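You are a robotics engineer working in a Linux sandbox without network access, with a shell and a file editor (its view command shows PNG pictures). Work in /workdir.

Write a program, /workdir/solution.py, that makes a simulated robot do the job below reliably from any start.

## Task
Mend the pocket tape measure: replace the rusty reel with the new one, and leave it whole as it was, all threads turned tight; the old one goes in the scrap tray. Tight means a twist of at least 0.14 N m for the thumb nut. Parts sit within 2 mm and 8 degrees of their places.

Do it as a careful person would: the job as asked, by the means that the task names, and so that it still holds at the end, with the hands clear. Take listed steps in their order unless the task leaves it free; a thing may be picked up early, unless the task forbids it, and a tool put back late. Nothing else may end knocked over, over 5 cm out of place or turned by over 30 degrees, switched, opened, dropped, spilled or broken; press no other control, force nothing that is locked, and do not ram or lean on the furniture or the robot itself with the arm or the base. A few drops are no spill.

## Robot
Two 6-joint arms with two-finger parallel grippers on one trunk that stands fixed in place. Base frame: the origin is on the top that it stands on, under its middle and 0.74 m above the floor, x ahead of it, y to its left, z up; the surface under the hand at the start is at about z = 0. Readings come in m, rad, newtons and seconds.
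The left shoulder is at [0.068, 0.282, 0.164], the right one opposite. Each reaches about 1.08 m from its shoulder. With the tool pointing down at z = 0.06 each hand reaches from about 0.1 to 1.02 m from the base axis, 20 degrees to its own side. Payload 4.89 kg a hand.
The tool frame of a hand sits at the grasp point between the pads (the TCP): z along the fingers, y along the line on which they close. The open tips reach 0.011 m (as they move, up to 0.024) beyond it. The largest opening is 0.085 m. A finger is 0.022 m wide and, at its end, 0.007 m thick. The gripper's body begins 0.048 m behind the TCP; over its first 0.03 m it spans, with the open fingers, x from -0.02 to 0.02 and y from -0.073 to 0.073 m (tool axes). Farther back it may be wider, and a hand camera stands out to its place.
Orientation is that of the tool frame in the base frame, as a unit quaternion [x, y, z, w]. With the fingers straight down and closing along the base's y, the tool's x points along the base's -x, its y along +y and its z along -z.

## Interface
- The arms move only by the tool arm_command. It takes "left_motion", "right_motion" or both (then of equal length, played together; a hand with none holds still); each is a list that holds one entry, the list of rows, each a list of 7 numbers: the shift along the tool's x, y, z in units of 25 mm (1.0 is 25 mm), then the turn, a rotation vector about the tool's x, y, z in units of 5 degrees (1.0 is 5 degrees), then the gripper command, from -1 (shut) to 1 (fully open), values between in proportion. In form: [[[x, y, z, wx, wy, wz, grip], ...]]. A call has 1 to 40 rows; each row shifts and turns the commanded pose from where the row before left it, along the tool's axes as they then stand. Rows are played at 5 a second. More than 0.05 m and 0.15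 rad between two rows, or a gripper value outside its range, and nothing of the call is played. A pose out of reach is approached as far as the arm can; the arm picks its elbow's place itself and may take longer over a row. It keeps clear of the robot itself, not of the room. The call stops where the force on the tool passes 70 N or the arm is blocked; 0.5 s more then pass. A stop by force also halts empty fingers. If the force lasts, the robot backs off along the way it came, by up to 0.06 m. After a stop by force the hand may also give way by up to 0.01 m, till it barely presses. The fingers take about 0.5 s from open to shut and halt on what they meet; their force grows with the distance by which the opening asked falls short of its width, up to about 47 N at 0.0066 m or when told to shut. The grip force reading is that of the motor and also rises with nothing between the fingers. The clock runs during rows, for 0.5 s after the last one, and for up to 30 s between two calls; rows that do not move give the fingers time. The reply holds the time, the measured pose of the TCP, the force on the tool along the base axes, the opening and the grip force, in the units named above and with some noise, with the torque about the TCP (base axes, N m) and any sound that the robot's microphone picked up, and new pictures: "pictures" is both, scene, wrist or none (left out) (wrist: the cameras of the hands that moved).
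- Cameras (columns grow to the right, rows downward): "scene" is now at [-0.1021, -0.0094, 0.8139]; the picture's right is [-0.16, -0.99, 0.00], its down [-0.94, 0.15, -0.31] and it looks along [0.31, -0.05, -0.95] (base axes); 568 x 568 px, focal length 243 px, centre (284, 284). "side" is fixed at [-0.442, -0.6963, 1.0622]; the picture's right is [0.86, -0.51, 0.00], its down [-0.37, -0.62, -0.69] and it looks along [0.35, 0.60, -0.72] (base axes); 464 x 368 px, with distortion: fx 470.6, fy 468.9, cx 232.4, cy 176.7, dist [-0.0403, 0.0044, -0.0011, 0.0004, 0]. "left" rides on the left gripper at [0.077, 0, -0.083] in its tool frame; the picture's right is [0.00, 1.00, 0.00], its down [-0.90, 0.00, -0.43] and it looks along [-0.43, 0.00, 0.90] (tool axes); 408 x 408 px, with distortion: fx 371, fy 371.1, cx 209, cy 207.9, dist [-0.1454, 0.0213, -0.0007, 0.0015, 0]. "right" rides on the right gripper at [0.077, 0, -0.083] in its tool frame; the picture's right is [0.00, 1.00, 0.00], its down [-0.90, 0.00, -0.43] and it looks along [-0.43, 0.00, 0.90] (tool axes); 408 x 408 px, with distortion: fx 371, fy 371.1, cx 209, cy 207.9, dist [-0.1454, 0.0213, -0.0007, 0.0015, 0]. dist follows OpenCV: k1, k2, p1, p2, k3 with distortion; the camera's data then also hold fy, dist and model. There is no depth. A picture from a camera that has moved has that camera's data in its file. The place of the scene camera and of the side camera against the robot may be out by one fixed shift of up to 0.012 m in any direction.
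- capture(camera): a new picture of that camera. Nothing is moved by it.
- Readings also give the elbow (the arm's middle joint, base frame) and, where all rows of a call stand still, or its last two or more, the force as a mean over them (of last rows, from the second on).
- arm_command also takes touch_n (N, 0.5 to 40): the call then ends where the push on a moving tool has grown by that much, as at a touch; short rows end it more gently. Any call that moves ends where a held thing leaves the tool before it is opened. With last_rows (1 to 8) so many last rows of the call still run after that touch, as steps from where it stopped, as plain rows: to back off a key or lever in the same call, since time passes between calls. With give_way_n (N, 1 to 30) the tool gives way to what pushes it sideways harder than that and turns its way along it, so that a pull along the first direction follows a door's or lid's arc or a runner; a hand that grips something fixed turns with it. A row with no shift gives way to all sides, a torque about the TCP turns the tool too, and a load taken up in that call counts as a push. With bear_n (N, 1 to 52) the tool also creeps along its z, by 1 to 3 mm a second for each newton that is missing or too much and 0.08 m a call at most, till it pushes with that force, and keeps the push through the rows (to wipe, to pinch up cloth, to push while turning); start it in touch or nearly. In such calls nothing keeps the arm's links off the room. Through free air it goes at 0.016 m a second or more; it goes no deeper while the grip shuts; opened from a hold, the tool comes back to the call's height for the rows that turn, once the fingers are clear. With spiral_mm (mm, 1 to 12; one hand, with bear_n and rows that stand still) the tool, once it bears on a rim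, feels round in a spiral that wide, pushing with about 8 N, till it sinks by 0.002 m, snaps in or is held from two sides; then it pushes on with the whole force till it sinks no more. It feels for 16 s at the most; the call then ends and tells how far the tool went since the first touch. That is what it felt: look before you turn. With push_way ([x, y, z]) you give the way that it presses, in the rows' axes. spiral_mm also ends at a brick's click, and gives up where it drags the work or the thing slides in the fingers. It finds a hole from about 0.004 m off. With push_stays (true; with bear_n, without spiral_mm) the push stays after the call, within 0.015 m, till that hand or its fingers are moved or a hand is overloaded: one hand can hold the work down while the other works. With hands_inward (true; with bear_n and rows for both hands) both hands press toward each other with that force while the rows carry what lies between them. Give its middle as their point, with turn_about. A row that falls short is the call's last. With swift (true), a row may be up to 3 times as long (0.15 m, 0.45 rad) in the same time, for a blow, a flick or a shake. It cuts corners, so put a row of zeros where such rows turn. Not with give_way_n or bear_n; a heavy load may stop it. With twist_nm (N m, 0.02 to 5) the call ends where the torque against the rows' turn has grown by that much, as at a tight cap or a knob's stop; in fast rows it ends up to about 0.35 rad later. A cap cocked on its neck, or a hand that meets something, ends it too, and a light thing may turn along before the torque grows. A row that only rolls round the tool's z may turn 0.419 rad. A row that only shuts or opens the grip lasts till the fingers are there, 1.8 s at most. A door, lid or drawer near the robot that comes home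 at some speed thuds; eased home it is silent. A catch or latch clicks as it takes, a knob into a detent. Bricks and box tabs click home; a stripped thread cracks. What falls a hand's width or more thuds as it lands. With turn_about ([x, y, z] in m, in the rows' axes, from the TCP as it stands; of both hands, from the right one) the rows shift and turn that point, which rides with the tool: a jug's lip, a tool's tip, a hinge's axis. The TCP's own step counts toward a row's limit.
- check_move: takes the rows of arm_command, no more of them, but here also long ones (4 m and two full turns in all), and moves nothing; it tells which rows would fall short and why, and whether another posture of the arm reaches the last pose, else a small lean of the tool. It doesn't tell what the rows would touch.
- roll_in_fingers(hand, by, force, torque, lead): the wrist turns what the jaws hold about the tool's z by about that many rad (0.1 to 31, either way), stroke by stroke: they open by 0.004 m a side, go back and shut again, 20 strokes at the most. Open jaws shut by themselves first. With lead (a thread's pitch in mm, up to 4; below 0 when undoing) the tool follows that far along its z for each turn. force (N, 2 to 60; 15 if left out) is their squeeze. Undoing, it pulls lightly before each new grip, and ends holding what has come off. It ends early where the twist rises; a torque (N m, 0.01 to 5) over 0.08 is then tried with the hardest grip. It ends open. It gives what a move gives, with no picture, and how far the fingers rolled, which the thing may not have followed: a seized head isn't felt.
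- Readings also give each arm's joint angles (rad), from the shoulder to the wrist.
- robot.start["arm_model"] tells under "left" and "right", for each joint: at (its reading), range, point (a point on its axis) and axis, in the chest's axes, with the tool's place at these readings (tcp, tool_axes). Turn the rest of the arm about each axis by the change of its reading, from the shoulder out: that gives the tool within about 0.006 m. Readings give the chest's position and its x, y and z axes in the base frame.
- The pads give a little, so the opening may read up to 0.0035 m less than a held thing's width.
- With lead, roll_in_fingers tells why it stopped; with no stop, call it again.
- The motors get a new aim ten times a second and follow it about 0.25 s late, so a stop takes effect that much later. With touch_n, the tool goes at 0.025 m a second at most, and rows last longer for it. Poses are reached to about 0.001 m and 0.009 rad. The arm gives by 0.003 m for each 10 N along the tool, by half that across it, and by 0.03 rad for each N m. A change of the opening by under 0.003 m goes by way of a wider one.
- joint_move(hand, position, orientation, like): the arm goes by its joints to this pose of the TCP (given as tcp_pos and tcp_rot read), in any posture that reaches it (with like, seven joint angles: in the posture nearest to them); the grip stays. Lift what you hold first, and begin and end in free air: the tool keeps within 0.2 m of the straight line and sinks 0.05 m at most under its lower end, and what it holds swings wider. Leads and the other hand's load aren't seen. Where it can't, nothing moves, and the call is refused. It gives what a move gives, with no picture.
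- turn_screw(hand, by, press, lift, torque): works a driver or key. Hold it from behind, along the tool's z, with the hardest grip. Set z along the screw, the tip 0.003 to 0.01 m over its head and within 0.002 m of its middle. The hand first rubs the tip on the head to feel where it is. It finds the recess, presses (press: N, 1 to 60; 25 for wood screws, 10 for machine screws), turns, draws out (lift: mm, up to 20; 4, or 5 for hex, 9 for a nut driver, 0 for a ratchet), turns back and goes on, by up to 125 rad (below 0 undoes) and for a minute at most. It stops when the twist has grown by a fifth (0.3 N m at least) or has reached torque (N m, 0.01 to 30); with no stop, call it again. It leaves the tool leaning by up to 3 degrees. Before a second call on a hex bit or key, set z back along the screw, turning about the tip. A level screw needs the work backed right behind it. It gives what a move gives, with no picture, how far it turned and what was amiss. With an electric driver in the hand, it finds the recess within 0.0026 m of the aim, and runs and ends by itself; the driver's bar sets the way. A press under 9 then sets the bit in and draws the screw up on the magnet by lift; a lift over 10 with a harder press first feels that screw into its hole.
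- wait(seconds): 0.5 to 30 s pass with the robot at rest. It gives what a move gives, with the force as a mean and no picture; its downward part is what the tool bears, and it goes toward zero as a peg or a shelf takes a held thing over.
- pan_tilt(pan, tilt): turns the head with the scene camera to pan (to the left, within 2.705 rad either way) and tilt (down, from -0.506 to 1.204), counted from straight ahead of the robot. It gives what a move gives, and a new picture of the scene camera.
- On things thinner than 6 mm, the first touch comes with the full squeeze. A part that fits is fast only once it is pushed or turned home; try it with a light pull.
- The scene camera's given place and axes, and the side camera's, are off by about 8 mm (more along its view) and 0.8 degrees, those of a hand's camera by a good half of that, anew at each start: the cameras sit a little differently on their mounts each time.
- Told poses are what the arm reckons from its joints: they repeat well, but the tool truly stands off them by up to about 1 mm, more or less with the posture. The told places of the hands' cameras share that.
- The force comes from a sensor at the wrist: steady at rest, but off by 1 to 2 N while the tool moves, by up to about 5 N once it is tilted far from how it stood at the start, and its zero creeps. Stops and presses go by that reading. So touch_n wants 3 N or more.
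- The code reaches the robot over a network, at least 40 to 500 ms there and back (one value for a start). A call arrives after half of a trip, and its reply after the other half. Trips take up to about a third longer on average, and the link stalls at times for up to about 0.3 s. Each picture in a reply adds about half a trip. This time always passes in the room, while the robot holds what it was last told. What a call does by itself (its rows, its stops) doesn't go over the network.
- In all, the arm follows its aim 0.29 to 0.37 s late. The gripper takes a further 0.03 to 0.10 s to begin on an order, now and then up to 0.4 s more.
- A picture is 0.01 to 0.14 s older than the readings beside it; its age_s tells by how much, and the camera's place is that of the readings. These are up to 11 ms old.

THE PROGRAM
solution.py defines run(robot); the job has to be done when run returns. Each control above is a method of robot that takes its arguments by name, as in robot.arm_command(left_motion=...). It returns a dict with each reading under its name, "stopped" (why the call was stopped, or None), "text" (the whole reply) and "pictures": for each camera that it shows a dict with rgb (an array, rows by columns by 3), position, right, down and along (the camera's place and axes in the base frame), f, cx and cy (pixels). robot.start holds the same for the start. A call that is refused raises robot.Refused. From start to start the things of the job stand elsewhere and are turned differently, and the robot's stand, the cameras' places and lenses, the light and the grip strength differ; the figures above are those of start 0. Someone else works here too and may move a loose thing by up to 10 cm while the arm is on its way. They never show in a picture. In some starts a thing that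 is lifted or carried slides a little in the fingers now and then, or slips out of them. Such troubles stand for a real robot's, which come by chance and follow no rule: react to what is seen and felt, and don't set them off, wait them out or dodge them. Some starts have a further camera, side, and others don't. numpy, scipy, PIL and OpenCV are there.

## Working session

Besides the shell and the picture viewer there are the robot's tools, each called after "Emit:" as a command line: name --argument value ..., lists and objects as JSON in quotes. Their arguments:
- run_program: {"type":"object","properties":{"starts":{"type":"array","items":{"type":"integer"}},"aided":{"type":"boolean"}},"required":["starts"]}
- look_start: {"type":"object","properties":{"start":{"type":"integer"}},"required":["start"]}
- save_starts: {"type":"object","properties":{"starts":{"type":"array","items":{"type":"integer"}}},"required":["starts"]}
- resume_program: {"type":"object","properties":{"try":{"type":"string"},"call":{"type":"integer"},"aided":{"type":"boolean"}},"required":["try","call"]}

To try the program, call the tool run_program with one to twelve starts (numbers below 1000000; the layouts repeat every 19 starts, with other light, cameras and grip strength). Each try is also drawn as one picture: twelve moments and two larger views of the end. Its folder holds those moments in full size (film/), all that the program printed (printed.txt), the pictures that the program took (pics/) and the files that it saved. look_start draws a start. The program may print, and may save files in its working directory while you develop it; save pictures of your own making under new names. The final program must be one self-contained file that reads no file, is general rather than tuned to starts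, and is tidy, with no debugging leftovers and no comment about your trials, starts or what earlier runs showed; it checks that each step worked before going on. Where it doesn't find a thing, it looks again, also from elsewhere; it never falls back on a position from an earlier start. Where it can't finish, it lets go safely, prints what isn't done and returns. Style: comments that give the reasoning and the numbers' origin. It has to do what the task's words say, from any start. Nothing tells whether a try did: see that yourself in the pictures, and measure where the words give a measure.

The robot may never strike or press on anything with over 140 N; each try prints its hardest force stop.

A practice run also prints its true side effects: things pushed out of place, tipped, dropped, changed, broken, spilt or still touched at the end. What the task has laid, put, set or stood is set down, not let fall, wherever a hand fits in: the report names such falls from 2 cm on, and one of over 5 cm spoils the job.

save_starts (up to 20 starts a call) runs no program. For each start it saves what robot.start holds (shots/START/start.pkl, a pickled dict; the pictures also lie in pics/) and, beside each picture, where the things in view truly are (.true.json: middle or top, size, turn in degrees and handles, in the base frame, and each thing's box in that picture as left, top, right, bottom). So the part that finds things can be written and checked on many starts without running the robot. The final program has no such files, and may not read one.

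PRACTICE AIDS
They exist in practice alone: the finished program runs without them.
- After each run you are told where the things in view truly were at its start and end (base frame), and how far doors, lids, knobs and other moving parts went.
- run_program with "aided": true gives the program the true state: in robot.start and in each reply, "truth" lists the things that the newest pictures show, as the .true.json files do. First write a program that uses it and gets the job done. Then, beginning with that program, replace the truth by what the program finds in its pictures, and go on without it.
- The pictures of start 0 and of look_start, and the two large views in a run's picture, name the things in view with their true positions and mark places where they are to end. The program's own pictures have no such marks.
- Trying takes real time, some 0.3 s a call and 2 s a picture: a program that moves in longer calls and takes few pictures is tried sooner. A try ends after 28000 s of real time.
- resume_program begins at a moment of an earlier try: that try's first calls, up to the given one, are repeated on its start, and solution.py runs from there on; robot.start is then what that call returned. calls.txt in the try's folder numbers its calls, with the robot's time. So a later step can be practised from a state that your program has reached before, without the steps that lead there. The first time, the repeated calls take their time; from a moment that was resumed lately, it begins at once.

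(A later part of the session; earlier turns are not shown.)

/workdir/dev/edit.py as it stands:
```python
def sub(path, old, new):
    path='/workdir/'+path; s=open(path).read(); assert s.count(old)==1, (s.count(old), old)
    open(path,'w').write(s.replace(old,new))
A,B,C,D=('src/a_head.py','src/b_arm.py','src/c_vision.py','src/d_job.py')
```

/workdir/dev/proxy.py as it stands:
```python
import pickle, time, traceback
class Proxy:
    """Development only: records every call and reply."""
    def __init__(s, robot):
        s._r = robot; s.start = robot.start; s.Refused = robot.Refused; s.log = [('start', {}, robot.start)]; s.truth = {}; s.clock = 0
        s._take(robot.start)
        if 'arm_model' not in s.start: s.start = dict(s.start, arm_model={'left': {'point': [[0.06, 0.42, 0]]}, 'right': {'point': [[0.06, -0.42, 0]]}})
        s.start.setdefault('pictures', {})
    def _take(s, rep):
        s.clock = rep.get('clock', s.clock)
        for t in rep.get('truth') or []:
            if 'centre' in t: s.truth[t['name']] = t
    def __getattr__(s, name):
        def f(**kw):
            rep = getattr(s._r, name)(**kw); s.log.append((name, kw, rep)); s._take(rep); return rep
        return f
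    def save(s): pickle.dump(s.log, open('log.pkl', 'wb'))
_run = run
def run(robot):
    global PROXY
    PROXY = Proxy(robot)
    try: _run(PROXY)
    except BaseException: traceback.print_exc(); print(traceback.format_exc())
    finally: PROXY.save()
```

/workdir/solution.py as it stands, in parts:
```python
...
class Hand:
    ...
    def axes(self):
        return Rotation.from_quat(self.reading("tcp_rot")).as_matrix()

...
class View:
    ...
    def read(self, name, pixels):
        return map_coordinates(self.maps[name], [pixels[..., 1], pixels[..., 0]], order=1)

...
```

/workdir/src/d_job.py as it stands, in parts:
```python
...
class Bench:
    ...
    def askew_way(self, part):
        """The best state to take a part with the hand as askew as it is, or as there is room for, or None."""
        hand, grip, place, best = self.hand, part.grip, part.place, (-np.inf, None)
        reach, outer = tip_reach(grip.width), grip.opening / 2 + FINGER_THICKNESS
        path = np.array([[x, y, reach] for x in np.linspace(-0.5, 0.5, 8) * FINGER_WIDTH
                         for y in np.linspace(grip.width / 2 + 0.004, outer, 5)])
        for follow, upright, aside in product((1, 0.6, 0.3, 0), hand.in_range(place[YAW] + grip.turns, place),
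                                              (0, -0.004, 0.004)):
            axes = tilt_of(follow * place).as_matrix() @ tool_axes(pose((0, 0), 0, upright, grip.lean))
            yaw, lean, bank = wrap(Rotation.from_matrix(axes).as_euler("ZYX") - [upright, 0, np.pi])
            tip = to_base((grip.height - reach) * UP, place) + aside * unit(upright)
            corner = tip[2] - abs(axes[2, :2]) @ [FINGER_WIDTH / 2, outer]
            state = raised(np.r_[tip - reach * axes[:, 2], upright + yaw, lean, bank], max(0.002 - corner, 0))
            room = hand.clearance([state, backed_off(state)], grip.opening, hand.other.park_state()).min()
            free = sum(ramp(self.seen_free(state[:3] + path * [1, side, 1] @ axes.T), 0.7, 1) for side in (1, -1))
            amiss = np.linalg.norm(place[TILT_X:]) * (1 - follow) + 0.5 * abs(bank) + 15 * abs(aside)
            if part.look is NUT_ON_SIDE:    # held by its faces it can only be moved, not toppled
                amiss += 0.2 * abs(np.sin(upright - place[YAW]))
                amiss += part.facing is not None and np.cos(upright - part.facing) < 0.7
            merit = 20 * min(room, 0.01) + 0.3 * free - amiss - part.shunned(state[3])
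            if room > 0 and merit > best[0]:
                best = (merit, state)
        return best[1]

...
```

View /tmp/m.png

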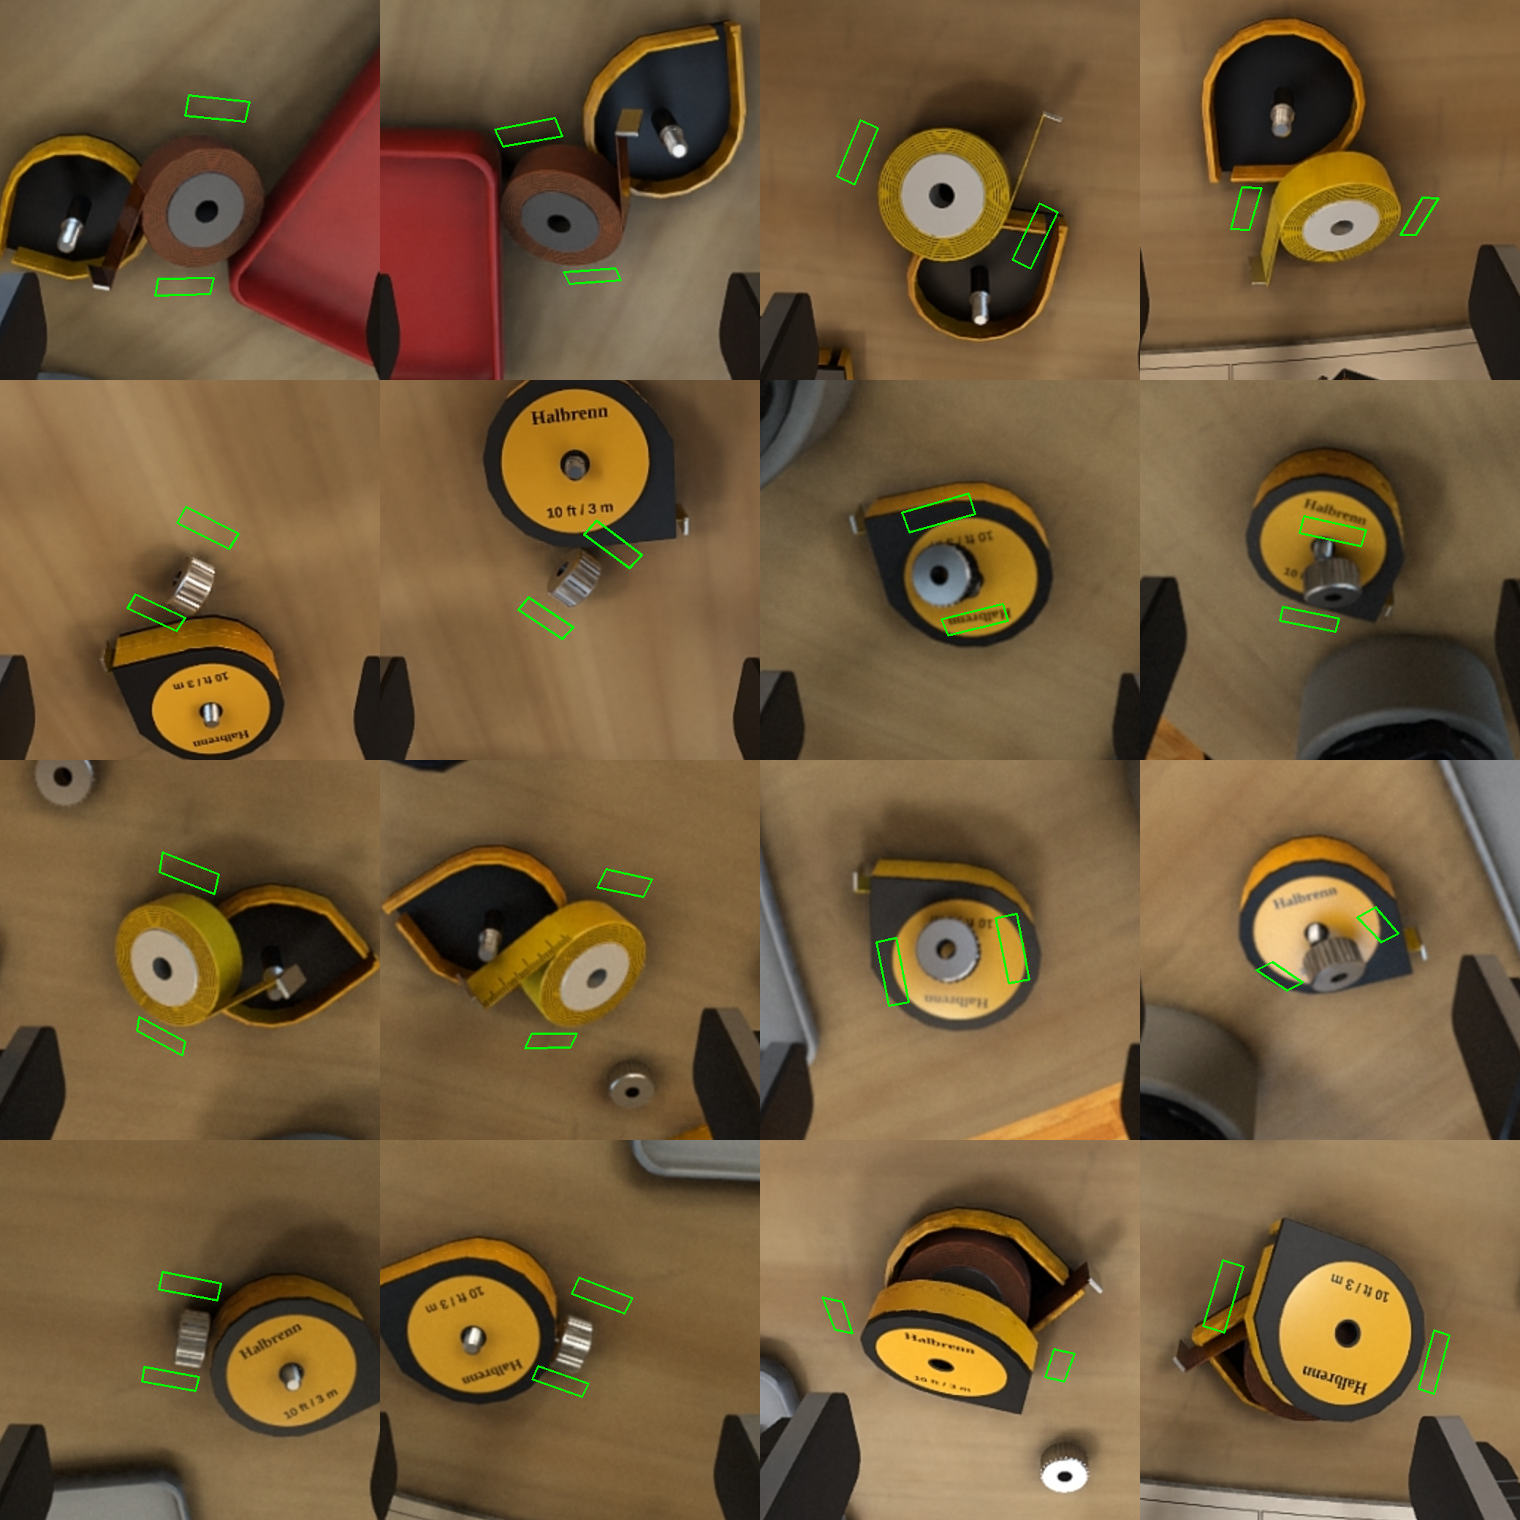

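```bash
cd /workdir && python3 - <<'E'
exec(open('/workdir/dev/edit.py').read())
sub(D,'@ axes.T), 0.7, 1)','@ axes.T), 0.85, 1)')
E
cat src/*.py dev/trace.py dev/exp_drop.py dev/proxy.py > solution.py && python3 -c "exec(open('solution.py').read())"
```

```text
(no output)
```

Emit:
run_program --starts '[37,38,39,40,41,42,43,44,45,46,47,48]' --aided true

```text
start 37: the program ran to its end; ended at 1525 s after 764 calls; force stops 0; side effects: none; picture: runs/028_start37/film.png
truly, at the start (base frame, m): tape measure case middle [0.104, 0.069, 0.017], turned -104.0 degrees; new reel middle [0.192, 0.042, 0.009], turned -80.0 degrees; tape measure cover middle [0.104, 0.069, 0.018], turned -104.0 degrees; thumb nut middle [0.104, 0.07, 0.031], turned -104.0 degrees; rusty reel middle [0.099, 0.063, 0.012], turned -104.0 degrees; scrap tray top [0.167, -0.123, 0.004], turned -95.0 degrees; pocket tape measure leaflet middle [0.429, 0.009, 0.133], turned -102.0 degrees
truly, at the end (base frame, m): tape measure case middle [0.104, 0.069, 0.017], turned -105.0 degrees; new reel middle [0.099, 0.063, 0.012], turned -103.0 degrees; tape measure cover middle [0.104, 0.069, 0.018], turned -105.0 degrees; thumb nut middle [0.104, 0.07, 0.031], turned -172.0 degrees; rusty reel middle [0.167, -0.093, 0.013], turned -45.0 degrees; scrap tray top [0.167, -0.123, 0.004], turned -95.0 degrees; pocket tape measure leaflet middle [0.429, 0.009, 0.133], turned -102.0 degrees; refill tray middle [0.07, 0.237, 0.006], turned -122.0 degrees
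Trouble: the tape measure slipped out
Trouble: the left hand lost its load
Trouble: the left hand lost its load
Trouble: the cover did not come to rest where it should
Trouble: the left hand lost its load
Trouble: the left hand lost its load
Trouble: the left hand lost its load
Trouble: the left hand lost its load
Trouble: the left hand lost its load
The tape measure is mended.

start 38: the program ran to its end; ended at 1644 s after 1158 calls; force stops 0; side effects: none; picture: runs/028_start38/film.png
truly, at the start (base frame, m): tape measure case middle [0.111, 0.011, 0.017], turned -125.0 degrees; new reel middle [0.04, 0.202, 0.013], turned 64.0 degrees; tape measure cover middle [0.111, 0.011, 0.018], turned -125.0 degrees; thumb nut middle [0.112, 0.012, 0.031], turned -125.0 degrees; scrap tray top [-0.006, -0.217, 0.004], turned -73.0 degrees; pocket tape measure leaflet middle [0.298, -0.026, 0.133], turned -100.0 degrees
truly, at the end (base frame, m): tape measure case middle [-0.1, -0.101, 0.017], turned -141.0 degrees; new reel middle [0.04, 0.202, 0.013], turned 64.0 degrees; tape measure cover middle [-0.1, -0.101, 0.018], turned -141.0 degrees; thumb nut middle [-0.099, -0.1, 0.031], turned -140.0 degrees; scrap tray top [-0.007, -0.217, 0.004], turned -73.0 degrees; pocket tape measure leaflet middle [0.298, -0.026, 0.133], turned -100.0 degrees
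Trouble: the right hand lost its load
Not done: the rusty reel is not in the scrap tray; the new reel is not in; the tape measure is not screwed shut; the nut is not tight; the tape measure may not lie as it lay

start 39: the program ran to its end; ended at 809 s after 459 calls; force stops 0; side effects: none; picture: runs/028_start39/film.png
truly, at the start (base frame, m): tape measure case middle [0.13, 0.106, 0.017], turned -145.0 degrees; new reel middle [0.253, 0.226, 0.009], turned 102.0 degrees; tape measure cover middle [0.13, 0.106, 0.018], turned -145.0 degrees; thumb nut middle [0.131, 0.107, 0.031], turned -145.0 degrees; scrap tray top [0.156, -0.105, 0.004], turned -104.0 degrees; pocket tape measure leaflet middle [0.414, 0.06, 0.133], turned -94.0 degrees; scrap tray middle [0.156, -0.105, 0.013], turned -104.0 degrees; blue tray middle [0.213, 0.883, 0.015], turned -90.0 degrees
truly, at the end (base frame, m): tape measure case middle [0.132, 0.117, 0.017], turned -148.0 degrees; new reel middle [0.125, 0.117, 0.012], turned -148.0 degrees; tape measure cover middle [0.132, 0.117, 0.018], turned -148.0 degrees; thumb nut middle [0.133, 0.118, 0.031], turned 10.0 degrees; rusty reel middle [0.156, -0.101, 0.013], turned -59.0 degrees; scrap tray top [0.156, -0.105, 0.004], turned -104.0 degrees; scrap tray middle [0.156, -0.105, 0.013], turned -104.0 degrees; pocket tape measure leaflet middle [0.414, 0.06, 0.133], turned -94.0 degrees
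Trouble: the right hand lost its load
Trouble: the right hand lost its load
Trouble: the right hand lost its load
The tape measure is mended.

start 40: the program ran to its end; ended at 1117 s after 638 calls; force stops 0; side effects: none; picture: runs/028_start40/film.png
truly, at the start (base frame, m): tape measure case middle [0.167, -0.08, 0.017], turned -92.0 degrees; new reel middle [0.064, 0.273, 0.013], turned -45.0 degrees; tape measure cover middle [0.167, -0.08, 0.018], turned -92.0 degrees; thumb nut middle [0.167, -0.078, 0.031], turned -92.0 degrees; scrap tray top [0.03, -0.173, 0.004], turned -100.0 degrees; pocket tape measure leaflet middle [0.383, 0.049, 0.133], turned -91.0 degrees
truly, at the end (base frame, m): tape measure case middle [0.176, -0.08, 0.017], turned -98.0 degrees; new reel middle [0.171, -0.086, 0.012], turned -100.0 degrees; tape measure cover middle [0.176, -0.08, 0.018], turned -98.0 degrees; thumb nut middle [0.176, -0.079, 0.031], turned -166.0 degrees; rusty reel middle [0.033, -0.173, 0.013], turned -96.0 degrees; scrap tray top [0.03, -0.175, 0.004], turned -100.0 degrees; pocket tape measure leaflet middle [0.383, 0.049, 0.133], turned -91.0 degrees; scrap tray middle [0.03, -0.175, 0.013], turned -100.0 degrees
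Trouble: the right hand lost its load
Trouble: the right hand lost its load
Trouble: the right hand lost its load
Trouble: the right hand lost its load
Trouble: the right hand lost its load
Trouble: the right hand lost its load
Trouble: the right hand lost its load
Trouble: the right hand lost its load
Trouble: the grip on the thumb nut failed
The tape measure is mended.

start 41: the program ran to its end; ended at 5051 s after 3080 calls; force stops 0; side effects: none; picture: runs/028_start41/film.png
truly, at the start (base frame, m): tape measure case middle [0.125, -0.03, 0.017], turned 42.0 degrees; new reel middle [0.024, -0.107, 0.009], turned 67.0 degrees; tape measure cover middle [0.125, -0.03, 0.018], turned 42.0 degrees; thumb nut middle [0.124, -0.031, 0.031], turned 42.0 degrees; scrap tray top [0.028, 0.182, 0.004], turned 64.0 degrees
truly, at the end (base frame, m): tape measure case middle [0.16, -0.027, 0.017], turned 97.0 degrees; new reel middle [0.024, -0.107, 0.009], turned 67.0 degrees; tape measure cover middle [0.2, 0.087, 0.007], turned 105.0 degrees; thumb nut middle [0.2, -0.114, 0.006], turned -176.0 degrees; rusty reel middle [0.193, 0.204, 0.009], turned 43.0 degrees; scrap tray top [0.028, 0.182, 0.004], turned 64.0 degrees; refill tray middle [0.054, -0.269, 0.006], turned 100.0 degrees
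 it belongs
Trouble: the rusty reel slipped out
Trouble: the rusty reel slipped out
Trouble: the rusty reel cannot be brought where it belongs
Trouble: the rusty reel slipped out
Trouble: the right hand lost its load
Trouble: the rusty reel cannot be brought where it belongs
Trouble: the rusty reel cannot be brought where it belongs
Trouble: the rusty reel slipped out
Trouble: the rusty reel cannot be brought where it belongs
Trouble: the rusty reel cannot be brought where it belongs
Trouble: the right hand lost its load
Trouble: the rusty reel cannot be brought where it belongs
Trouble: the rusty reel cannot be brought where it belongs
Trouble: the rusty reel cannot be brought where it belongs
Trouble: the rusty reel cannot be brought where it belongs
Trouble: the right hand lost its load
Trouble: the rusty reel slipped out
Trouble: the rusty reel cannot be brought where it belongs
Trouble: the rusty reel cannot be brought where it belongs
Trouble: the rusty reel slipped out
Trouble: the rusty reel cannot be brought where it belongs
Trouble: the rusty reel cannot be brought where it belongs
Trouble: the right hand lost its load
Trouble: the rusty reel slipped out
Trouble: the rusty reel cannot be brought where it belongs
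Trouble: the rusty reel cannot be brought where it belongs
Trouble: the rusty reel slipped out
Trouble: the rusty reel cannot be brought where it belongs
Trouble: the right hand lost its load
Trouble: the rusty reel cannot be brought where it belongs
Trouble: the rusty reel cannot be brought where it belongs
Trouble: the rusty reel cannot be brought where it belongs
Trouble: the right hand lost its load
Trouble: the right hand lost its load
Trouble: the right hand lost its load
Trouble: the rusty reel cannot be brought where it belongs
Trouble: the right hand lost its load
Trouble: the right hand lost its load
Trouble: the rusty reel cannot be brought where it belongs
Trouble: the right hand lost its load
Trouble: the rusty reel cannot be brought where it belongs
Trouble: the rusty reel cannot be brought where it belongs
Trouble: the rusty reel cannot be brought where it belongs
Trouble: the rusty reel slipped out
Trouble: the rusty reel cannot be brought where it belongs
Trouble: the rusty reel cannot be brought where it belongs
Trouble: the right hand lost its load
Not done: the rusty reel is not in the scrap tray; the new reel is not in; the tape measure is not screwed shut; the nut is not tight; the tape measure may not lie as it lay

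start 42: the program ran to its end; ended at 1142 s after 550 calls; force stops 0; side effects: none; picture: runs/028_start42/film.png
truly, at the start (base frame, m): tape measure case middle [0.199, 0.024, 0.017], turned -74.0 degrees; new reel middle [0.234, 0.156, 0.009], turned -34.0 degrees; tape measure cover middle [0.199, 0.024, 0.018], turned -74.0 degrees; thumb nut middle [0.198, 0.025, 0.031], turned -74.0 degrees; scrap tray top [0.068, -0.188, 0.004], turned -103.0 degrees; pocket tape measure leaflet middle [0.411, 0.066, 0.133], turned -87.0 degrees
truly, at the end (base frame, m): tape measure case middle [0.202, 0.024, 0.017], turned -6.0 degrees; new reel middle [0.229, 0.065, 0.018], turned -17.0 degrees; tape measure cover middle [0.201, -0.1, 0.007], turned -10.0 degrees; thumb nut middle [0.124, 0.084, 0.006], turned -108.0 degrees; rusty reel middle [0.07, -0.188, 0.013], turned -47.0 degrees; scrap tray top [0.068, -0.188, 0.004], turned -103.0 degrees; pocket tape measure leaflet middle [0.411, 0.066, 0.133], turned -87.0 degrees; scrap tray middle [0.068, -0.188, 0.013], turned -103.0 degrees
Trouble: the right hand lost its load
Trouble: the left hand lost its load
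Trouble: the left hand lost its load
Trouble: the new reel was not found
Trouble: the new reel was not found
Trouble: the new reel was not found
Trouble: the new reel was not found
Trouble: the new reel was not found
Trouble: the new reel was not found
Trouble: the new reel was not found
Not done: the new reel is not in; the tape measure is not screwed shut; the nut is not tight; the tape measure may not lie as it lay

start 43: the program ran to its end; ended at 1190 s after 660 calls; force stops 0; side effects: none; picture: runs/028_start43/film.png
truly, at the start (base frame, m): tape measure case middle [0.136, 0.026, 0.017], turned -75.0 degrees; new reel middle [0.206, 0.122, 0.009], turned -30.0 degrees; tape measure cover middle [0.136, 0.026, 0.018], turned -75.0 degrees; thumb nut middle [0.136, 0.027, 0.031], turned -75.0 degrees; scrap tray top [0.108, -0.17, 0.004], turned -80.0 degrees; pocket tape measure leaflet middle [0.406, 0.002, 0.133], turned -101.0 degrees
truly, at the end (base frame, m): tape measure case middle [0.137, 0.025, 0.017], turned -76.0 degrees; new reel middle [0.135, 0.018, 0.012], turned -75.0 degrees; tape measure cover middle [0.137, 0.025, 0.018], turned -76.0 degrees; thumb nut middle [0.136, 0.026, 0.031], turned -53.0 degrees; rusty reel middle [0.106, -0.166, 0.013], turned 78.0 degrees; scrap tray top [0.108, -0.17, 0.004], turned -80.0 degrees; pocket tape measure leaflet middle [0.406, 0.002, 0.133], turned -101.0 degrees; scrap tray middle [0.108, -0.17, 0.013], turned -80.0 degrees
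Trouble: the right hand lost its load
Trouble: the right hand lost its load
Trouble: the new reel slid in the fingers
Trouble: the right hand lost its load
Trouble: the right hand lost its load
Trouble: the right hand lost its load
Trouble: the right hand lost its load
Trouble: the right hand lost its load
The tape measure is mended.

start 44: the program ran to its end; ended at 885 s after 529 calls; force stops 0; side effects: none; picture: runs/028_start44/film.png
truly, at the start (base frame, m): tape measure case middle [0.24, 0.034, 0.017], turned -69.0 degrees; new reel middle [0.225, 0.133, 0.009], turned 30.0 degrees; tape measure cover middle [0.24, 0.034, 0.018], turned -69.0 degrees; thumb nut middle [0.239, 0.035, 0.031], turned -69.0 degrees; scrap tray top [0.091, -0.149, 0.004], turned -116.0 degrees; pocket tape measure leaflet middle [0.427, 0.079, 0.133], turned -97.0 degrees
truly, at the end (base frame, m): tape measure case middle [0.243, 0.051, 0.017], turned -69.0 degrees; new reel middle [0.242, 0.043, 0.012], turned -69.0 degrees; tape measure cover middle [0.243, 0.051, 0.018], turned -69.0 degrees; thumb nut middle [0.243, 0.052, 0.031], turned -2.0 degrees; rusty reel middle [0.086, -0.15, 0.013], turned 63.0 degrees; scrap tray top [0.091, -0.149, 0.004], turned -116.0 degrees; scrap tray middle [0.091, -0.149, 0.013], turned -116.0 degrees; pocket tape measure leaflet middle [0.427, 0.079, 0.133], turned -97.0 degrees
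Trouble: the right hand lost its load
Trouble: the right hand lost its load
Trouble: the right hand lost its load
Trouble: the right hand lost its load
The tape measure is mended.

start 45: the program ran to its end; ended at 1161 s after 718 calls; force stops 0; side effects: none; picture: runs/028_start45/film.png
truly, at the start (base frame, m): tape measure case middle [0.05, 0.126, 0.017], turned -85.0 degrees; new reel middle [0.172, 0.068, 0.009], turned -151.0 degrees; tape measure cover middle [0.05, 0.126, 0.018], turned -85.0 degrees; thumb nut middle [0.05, 0.127, 0.031], turned -85.0 degrees; scrap tray top [0.114, -0.127, 0.004], turned -104.0 degrees
truly, at the end (base frame, m): tape measure case middle [0.07, 0.104, 0.017], turned -85.0 degrees; new reel middle [0.068, 0.097, 0.012], turned -83.0 degrees; tape measure cover middle [0.071, 0.104, 0.018], turned -85.0 degrees; thumb nut middle [0.07, 0.105, 0.031], turned 130.0 degrees; rusty reel middle [0.112, -0.132, 0.013], turned -37.0 degrees; scrap tray top [0.114, -0.127, 0.004], turned -104.0 degrees; pocket tape measure leaflet middle [0.372, 0.12, 0.133], turned -89.0 degrees; refill tray middle [0.045, 0.284, 0.006], turned -77.0 degrees
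Trouble: the left hand lost its load
Trouble: the left hand lost its load
Trouble: the fingers did not get down to the rusty reel
Trouble: the left hand lost its load
Trouble: the grip on the new reel failed
Trouble: the left hand lost its load
Trouble: the left hand lost its load
Trouble: the left hand lost its load
The tape measure is mended.

start 46: the program ran to its end; ended at 380 s after 209 calls; force stops 0; side effects: tape scrap was pushed out of place; picture: runs/028_start46/film.png
truly, at the start (base frame, m): tape measure case middle [0.251, 0.077, 0.017], turned -92.0 degrees; new reel middle [0.088, 0.265, 0.013], turned -102.0 degrees; tape measure cover middle [0.251, 0.077, 0.018], turned -92.0 degrees; thumb nut middle [0.251, 0.078, 0.031], turned -92.0 degrees; rusty reel middle [0.248, 0.07, 0.012], turned -92.0 degrees; scrap tray top [0.132, 0.01, 0.004], turned 92.0 degrees; pocket tape measure leaflet middle [0.426, -0.053, 0.133], turned -89.0 degrees; scrap tray middle [0.132, 0.01, 0.013], turned 92.0 degrees; refill tray middle [0.116, 0.244, 0.006], turned -108.0 degrees
truly, at the end (base frame, m): tape measure case middle [0.283, 0.088, 0.017], turned -42.0 degrees; new reel middle [0.088, 0.265, 0.013], turned -102.0 degrees; tape measure cover middle [0.277, 0.259, 0.007], turned -25.0 degrees; thumb nut middle [0.245, 0.185, 0.006], turned -94.0 degrees; rusty reel middle [0.264, 0.053, 0.021], turned -42.0 degrees; scrap tray top [0.188, -0.208, 0.004], turned 61.0 degrees; pocket tape measure leaflet middle [0.426, -0.053, 0.133], turned -89.0 degrees; scrap tray middle [0.188, -0.208, 0.013], turned 61.0 degrees
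Trouble: the right hand lost its load
Trouble: the right hand lost its load
Trouble: the right hand lost its load
Trouble: no free spot for the rusty reel
Trouble: no free spot for the rusty reel
Trouble: no free spot for the rusty reel
Trouble: no free spot for the rusty reel
Trouble: no free spot for the rusty reel
Trouble: no free spot for the rusty reel
Trouble: no free spot for the rusty reel
Not done: the rusty reel is not in the scrap tray; the new reel is not in; the tape measure is not screwed shut; the nut is not tight; the tape measure may not lie as it lay

start 47: the program ran to its end; ended at 1234 s after 734 calls; force stops 0; side effects: none; picture: runs/028_start47/film.png
truly, at the start (base frame, m): tape measure case middle [0.185, -0.008, 0.017], turned -136.0 degrees; new reel middle [0.235, 0.107, 0.009], turned -138.0 degrees; tape measure cover middle [0.185, -0.008, 0.018], turned -136.0 degrees; thumb nut middle [0.186, -0.008, 0.031], turned -136.0 degrees; scrap tray top [0.177, -0.176, 0.004], turned -64.0 degrees; pocket tape measure leaflet middle [0.436, 0.001, 0.133], turned -93.0 degrees
truly, at the end (base frame, m): tape measure case middle [0.182, 0.001, 0.017], turned -136.0 degrees; new reel middle [0.175, -0.002, 0.012], turned -136.0 degrees; tape measure cover middle [0.182, 0.001, 0.018], turned -136.0 degrees; thumb nut middle [0.183, 0.002, 0.031], turned 126.0 degrees; rusty reel middle [0.198, -0.143, 0.013], turned -25.0 degrees; scrap tray top [0.177, -0.176, 0.004], turned -64.0 degrees; pocket tape measure leaflet middle [0.436, 0.001, 0.133], turned -93.0 degrees; scrap tray middle [0.177, -0.176, 0.013], turned -64.0 degrees
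Trouble: the right hand lost its load
Trouble: the right hand lost its load
Trouble: the right hand lost its load
Trouble: the right hand lost its load
Trouble: the thumb nut slipped out
Trouble: the right hand lost its load
Trouble: the thumb nut did not meet its seat
The tape measure is mended.

start 48: the program ran to its end; ended at 1126 s after 608 calls; force stops 0; side effects: none; picture: runs/028_start48/film.png
truly, at the start (base frame, m): tape measure case middle [0.146, 0.025, 0.017], turned -122.0 degrees; new reel middle [0.246, -0.016, 0.009], turned -144.0 degrees; tape measure cover middle [0.146, 0.025, 0.018], turned -122.0 degrees; thumb nut middle [0.146, 0.026, 0.031], turned -122.0 degrees; rusty reel middle [0.14, 0.021, 0.012], turned -122.0 degrees; scrap tray top [0.078, -0.17, 0.004], turned -120.0 degrees; pocket tape measure leaflet middle [0.419, 0.063, 0.133], turned -86.0 degrees
truly, at the end (base frame, m): tape measure case middle [0.18, 0.026, 0.017], turned -124.0 degrees; new reel middle [0.174, 0.022, 0.012], turned -124.0 degrees; tape measure cover middle [0.18, 0.026, 0.018], turned -124.0 degrees; thumb nut middle [0.181, 0.027, 0.031], turned 123.0 degrees; rusty reel middle [0.078, -0.171, 0.013], turned -3.0 degrees; scrap tray top [0.078, -0.17, 0.004], turned -120.0 degrees; pocket tape measure leaflet middle [0.419, 0.063, 0.133], turned -86.0 degrees; scrap tray middle [0.078, -0.17, 0.013], turned -120.0 degrees
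Trouble: the right hand lost its load
Trouble: the grip on the thumb nut failed
Trouble: the right hand lost its load
Trouble: the right hand lost its load
Trouble: the new reel slid in the fingers
Trouble: the right hand lost its load
Trouble: the right hand lost its load
Trouble: the right hand lost its load
Trouble: the right hand lost its load
Trouble: the right hand lost its load
Trouble: the right hand lost its load
The tape measure is mended.
```

```bash
cd /workdir; head -40 runs/028_start38/trace.txt | cut -c1-170; echo ...; tail -8 runs/028_start38/trace.txt | cut -c1-170; echo ------41; grep -n "" runs/028_start41/trace.txt | sed -n 14,60p | cut -c1-170
```

```text
[21 #11] leaflet (291.0 -13.2 0.0 y-100.5) err(-7.0 12.8 0.0 y-0.5) [' err(-3.0 0.2 -4', ' err(-2.6 -0.2 0', ' err(-17.3 -7.0 ']
[36 #23] calib right 0.034 [-3.4 -4.1 -3.1 -1.6 -1.3  1.5] 0.96
[38 #25] see tape measure CLOSED_CASE (112.0 11.4 0.0 y-123.9) 0.94  err(0.2 -0.7 0.0 y1.1)
[46 #29] take tape measure w19.2  (0.2 -0.8 -53.5 y-119.9) 0.98  err(0.3 -0.4 0.0 y1.1)
[57 #32] DROP tape measure any 160 w0.0
Trouble: the right hand lost its load
[57 #32] make safe [  40.4 -131.6   95.2] [ 0.  -0.3  0.3] w0.0 None
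[70 #41] round tape measure CLOSED_CASE (58.4 -130.8 14.1 y-135.3) tilt 29 0.81 true [0.065, -0.128, 0.029] -133.0 29
[70 #41] askew way (array([  86.1, -120. ,   60.8]), array([176.7, -26.2,  13.2])) free 0.87
[86 #48] held True (3.8 -0.0 -55.0 y44.8) 0.88 fit  err(-0.0 -0.5 1.4 y0.7) tilt2
[92 #51] let go tape measure (-100.3 -100.1 0.8 y-135.3) F [-0.1  0.1 -0.3] case 0.88  err(159.5 -30.7 14.1 y0.7) tilt1
[111 #65] calib right 0.096 [-4.1 -4.5 -2.8 -4.5  2.6  6.3] 0.98
[112 #67] see tape measure CLOSED_CASE (-100.4 -100.6 0.0 y-135.4) 0.99  err(-0.4 -0.5 0.0 y0.6)
[119 #71] take tape measure w18.4  (0.0 -0.5 -54.1 y-111.4) 1.00  err(0.2 -0.6 0.0 y1.3)
[123 #74] held True (0.2 -0.4 -54.1 y-111.2) 1.00 fit  err(0.5 -0.7 0.0 y1.6)
[129 #77] let go tape measure (-99.5 -99.5 0.1 y-141.0) F [-1.  -0.2  1.1] case 1.00  err(-0.5 -1.4 0.0 y6.6)
[132 #81] see tape measure CLOSED_CASE (-99.9 -99.4 0.0 y-141.6) 0.98  err(0.1 -0.2 0.0 y0.4)
[139 #85] take tape measure w18.8  (-0.6 -0.1 -53.7 y-109.7) 1.00  err(-0.3 -0.5 0.0 y0.9)
[143 #88] held True (-0.8 -0.3 -53.7 y-110.5) 1.00 fit  err(-0.8 -0.8 0.2 y0.7)
[149 #91] let go tape measure (-100.0 -99.7 -0.4 y-140.8) F [-1.   0.3  0.2] case 1.00  err(0.1 -0.2 0.0 y-0.6)
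[152 #95] see tape measure CLOSED_CASE (-99.4 -99.7 0.0 y-140.6) 0.98  err(0.5 -0.6 0.0 y0.4)
[158 #99] take tape measure w18.8  (-0.6 -0.3 -53.8 y-109.7) 1.00  err(0.4 -0.5 0.0 y1.4)
[162 #102] held True (-0.6 -0.5 -53.8 y-110.6) 1.00 fit  err(0.1 0.0 0.3 y0.2) tilt1
[168 #105] let go tape measure (-100.1 -99.8 -0.1 y-140.8) F [-1.  -0.7 -0.4] case 1.00  err(0.5 -0.6 0.0 y0.4)
[172 #109] see tape measure CLOSED_CASE (-99.7 -99.8 0.0 y-140.3) 0.98  err(0.3 -0.6 0.0 y0.7)
[178 #113] take tape measure w18.4  (-0.2 -0.0 -53.3 y-111.1) 1.00  err(0.2 -0.4 0.0 y0.6)
[182 #116] held True (-0.3 -0.1 -53.3 y-111.6) 1.00 fit  err(0.3 -0.8 -0.1 y0.3)
[188 #119] let go tape measure (-100.1 -100.0 0.0 y-141.7) F [0.4 0.1 0.1] case 1.00  err(0.2 -0.6 0.0 y1.7)
[191 #123] see tape measure CLOSED_CASE (-100.3 -100.0 0.0 y-141.6) 0.98  err(-0.3 0.2 0.0 y0.4)
[197 #127] take tape measure w18.8  (0.1 -0.1 -54.0 y-109.8) 1.00  err(-0.1 -0.0 0.0 y0.8)
[201 #130] held True (-0.5 -0.2 -54.0 y-110.6) 1.00 fit  err(0.4 -0.0 -0.1 y0.1)
[207 #133] let go tape measure (-100.4 -99.4 0.1 y-140.5) F [ 0.  -0.5 -0.1] case 1.00  err(-0.3 -0.8 0.0 y-0.6)
[211 #137] see tape measure CLOSED_CASE (-100.0 -99.7 0.0 y-140.3) 0.98  err(-0.0 -0.5 0.0 y0.7)
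[217 #141] take tape measure w18.4  (-0.1 -0.3 -53.7 y-111.2) 1.00  err(0.4 -0.3 0.0 y1.4)
[221 #144] held True (-0.2 -0.3 -53.7 y-111.2) 1.00 fit  err(-0.4 -0.7 0.6 y0.8)
[227 #147] let go tape measure (-100.1 -99.7 0.3 y-141.2) F [-0.5 -0.2  0.9] case 1.00  err(-0.0 -0.5 0.0 y1.7)
[230 #151] see tape measure CLOSED_CASE (-100.1 -99.5 0.0 y-141.7) 0.98  err(-0.2 -0.3 0.0 y0.3)
[236 #155] take tape measure w18.8  (-0.0 -0.2 -53.2 y-109.9) 1.00  err(-0.1 -0.2 0.0 y1.3)
[240 #158] held True (0.3 -0.6 -53.2 y-109.3) 1.00 fit  err(0.3 -0.8 0.5 y1.9)
[247 #161] let go tape measure (-99.7 -100.9 -0.2 y-139.1) F [ 0.1 -0.8  0.6] case 1.00  err(-0.1 0.6 0.0 y-0.7)
...
[1607 #1135] take tape measure w19.2  (-0.1 -0.2 -53.7 y-104.6) 1.00  err(0.1 -0.2 0.0 y2.1)
[1611 #1138] held True (0.0 0.2 -53.7 y-104.5) 0.98 fit  err(0.2 -0.1 -0.3 y2.5)
[1617 #1141] let go tape measure (-99.3 -99.3 0.1 y-134.5) F [-0.7 -1.7 -0.3] case 0.98  err(0.3 -1.0 0.0 y1.5)
[1621 #1145] see tape measure CLOSED_CASE (-99.7 -99.6 0.0 y-136.2) 0.98  err(0.3 -0.5 0.0 y0.8)
[1627 #1149] take tape measure w19.2  (-0.4 -0.1 -53.4 y-105.1) 0.97  err(0.1 -0.3 0.0 y1.8)
[1631 #1152] held True (-0.3 -0.4 -53.4 y-109.5) 1.00 fit  err(0.4 -0.7 -0.4 y1.4)
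[1637 #1155] let go tape measure (-99.6 -100.2 0.4 y-139.6) F [-1.  -0.8 -2.5] case 1.00  err(-0.8 0.6 0.0 y4.8)
Not done: the rusty reel is not in the scrap tray; the new reel is not in; the tape measure is not screwed shut; the nut is not tight; the tape measure may not lie as it 
------41
14:[141 #75] pinned [ 2.8  0.3 -3.3] [-1.4  3.4 28.7] turner [ 1.4 -1.7  0.1]
15:[154 #83] wrench True -2/24 -2/24 -3/19 -4/19 0/24 -2/24 -1/18 -2/18 [-0.3 -0.9  0.3] [ 1.   3.1 26.8]
16:[183 #94] see tape measure CLOSED_CASE (154.6 -26.3 0.0 y86.6) 0.99  err(-0.3 -0.0 0.0 y0.6)
17:   strokes 311+3:51 314+0:4 312+2:-44 314+0:-90 314+0:-135 313+1:178 314+0:132 314+0:86
18:[324 #170] take thumb nut w19.8  (-0.2 -0.7 -27.6 y66.8) 0.63  err(0.5 -1.2 -1.0 y-104.3)
19:[329 #175] held False (-0.2 -0.7 -27.6 y66.8) 0.56 fit  err(1.0 -0.8 0.2 y-103.2) tilt2
20:[336 #178] let go thumb nut (199.6 -115.1 0.6 y81.7) F [-0.4 -0.7  0.7] case 0.42  err(0.6 -0.5 0.0 y0.7)
21:[340 #182] see tape measure CLOSED_CASE (160.0 -26.8 0.0 y97.7) 0.98  err(0.8 -0.5 0.0 y0.7)
22:[351 #186] take cover w57.4  (0.4 0.7 -25.3 y-130.0) 0.99  err(0.7 -0.2 0.0 y0.5)
23:[357 #189] DROP cover case 24 w0.0
24:Trouble: the right hand lost its load
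25:[357 #189] make safe [171.4  -6.2  65.6] [-0.8 -0.2  0.1] w0.0 None
26:[374 #199] round cover COVER (169.4 -10.5 15.9 y97.9) tilt 18 0.99 true [0.17, -0.007, 0.023] 99.0 18
27:[374 #199] askew way (array([172.8,  -4. ,  38.8]), array([248.2, -17.8,  -1.8])) free 0.80
28:[391 #206] held False (-0.3 -0.6 -24.8 y-150.3) 0.98 fit  err(0.9 0.4 0.8 y-0.7) tilt1
29:[398 #209] let go cover (200.7 80.0 0.4 y104.8) F [-0.2 -0.2  1.2] case 0.98  err(-0.2 0.5 0.0 y0.7)
30:[402 #213] see tape measure RUSTY_IN_CASE (160.3 -28.8 0.0 y96.4) 0.77  err(0.2 -1.5 0.0 y-0.6)
31:[405 #215] tray (29.5 183.0 0.0 y0.0)  err(1.5 1.0 0.0 y-64.0)
32:[408 #217] see tape measure RUSTY_IN_CASE (160.4 -28.4 0.0 y96.8) 0.83  err(0.3 -1.1 0.0 y-0.2)
33:[420 #221] take rusty reel w45.2  (1.4 -0.8 -34.1 y63.6) 0.93  err(1.7 0.2 0.0 y-2.6)
34:[426 #224] held True (1.3 -0.7 -34.1 y63.8) 0.98 fit  err(1.3 -0.4 0.1 y-2.9)
35:[432 #227] let go rusty reel (199.6 200.3 0.3 y93.6) F [-0.4 -0.3  1. ] case 0.83  err(0.3 -0.1 0.0 y-0.2)
36:[437 #231] see tape measure EMPTY_CASE (161.3 -28.3 0.0 y97.4) 0.90  err(1.1 0.0 0.0 y0.4)
37:[440 #233] tray (26.3 180.6 0.0 y0.0)  err(-1.7 -1.4 0.0 y-64.0)
38:[443 #235] see rusty reel RUSTY_REEL (199.2 200.1 0.0 y100.8) 1.00  err(0.4 0.2 0.0 y4.8)
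39:[444 #237] see rusty reel RUSTY_REEL (199.2 200.0 0.0 y101.1) 1.00  err(0.5 0.1 0.0 y5.1)
40:[451 #241] take rusty reel w45.6  (0.4 -0.6 -35.0 y66.7) 0.96  err(0.9 -0.3 0.0 y6.6)
41:[456 #244] held True (-0.2 -0.6 -35.0 y66.7) 0.98 fit  err(0.5 -0.3 -0.6 y5.7)
42:[462 #247] let go rusty reel (199.3 200.1 0.1 y96.7) F [-0.7 -0.6  1. ] case 0.90  err(1.1 0.0 0.0 y0.4)
43:[466 #251] see rusty reel RUSTY_REEL (199.8 200.0 0.0 y94.8) 1.00  err(0.8 -0.2 0.0 y3.8)
44:[474 #255] take rusty reel w44.1  (0.6 -0.4 -34.1 y48.6) 1.00  err(1.5 0.4 0.0 y3.3)
45:[478 #258] held True (0.5 -0.7 -34.1 y47.2) 0.94 fit  err(1.2 0.1 0.0 y1.9)
46:[485 #261] let go rusty reel (199.7 200.0 -0.2 y92.4) F [-0.5  0.   0.8] case 0.90  err(1.1 0.0 0.0 y0.4)
47:[488 #265] see rusty reel RUSTY_REEL (199.5 200.3 0.0 y95.7) 1.00  err(0.4 0.1 0.0 y4.7)
48:[496 #269] take rusty reel w44.1  (0.2 -0.5 -33.4 y49.2) 0.99  err(1.1 0.6 0.0 y3.9)
49:[500 #272] held True (0.3 -0.6 -33.4 y50.2) 0.96 fit  err(0.7 0.1 -0.1 y5.3)
50:[507 #275] let go rusty reel (200.2 199.9 -0.1 y95.3) F [-0.5 -0.3  0.8] case 0.90  err(1.1 0.0 0.0 y0.4)
51:[511 #279] see rusty reel RUSTY_REEL (200.1 200.2 0.0 y95.3) 1.00  err(1.2 -0.0 0.0 y5.3)
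52:[519 #283] take rusty reel w44.1  (-0.6 -0.6 -33.3 y51.4) 0.93  err(1.3 0.3 0.0 y6.6)
53:[523 #286] held True (0.1 -0.9 -33.3 y50.4) 0.95 fit  err(1.1 -0.3 0.2 y5.5)
54:[529 #289] let go rusty reel (201.6 200.2 0.2 y95.0) F [-0.9 -0.3  0.6] case 0.90  err(1.1 0.0 0.0 y0.4)
55:Trouble: the rusty reel cannot be brought where it belongs
56:[534 #293] see tape measure EMPTY_CASE (161.0 -28.6 0.0 y97.0) 0.83  err(0.9 -0.3 0.0 y-0.0)
57:[537 #295] tray (26.8 180.4 0.0 y0.0)  err(-1.2 -1.6 0.0 y-64.0)
58:[540 #297] see rusty reel RUSTY_REEL (200.6 200.5 0.0 y94.6) 1.00  err(0.7 0.3 0.0 y4.6)
59:[541 #299] see rusty reel RUSTY_REEL (200.6 200.5 0.0 y93.6) 1.00  err(0.7 0.3 0.0 y3.6)
60:[548 #303] take rusty reel w44.1  (0.7 -0.5 -35.0 y49.0) 0.99  err(1.4 -0.0 0.0 y2.8)
```

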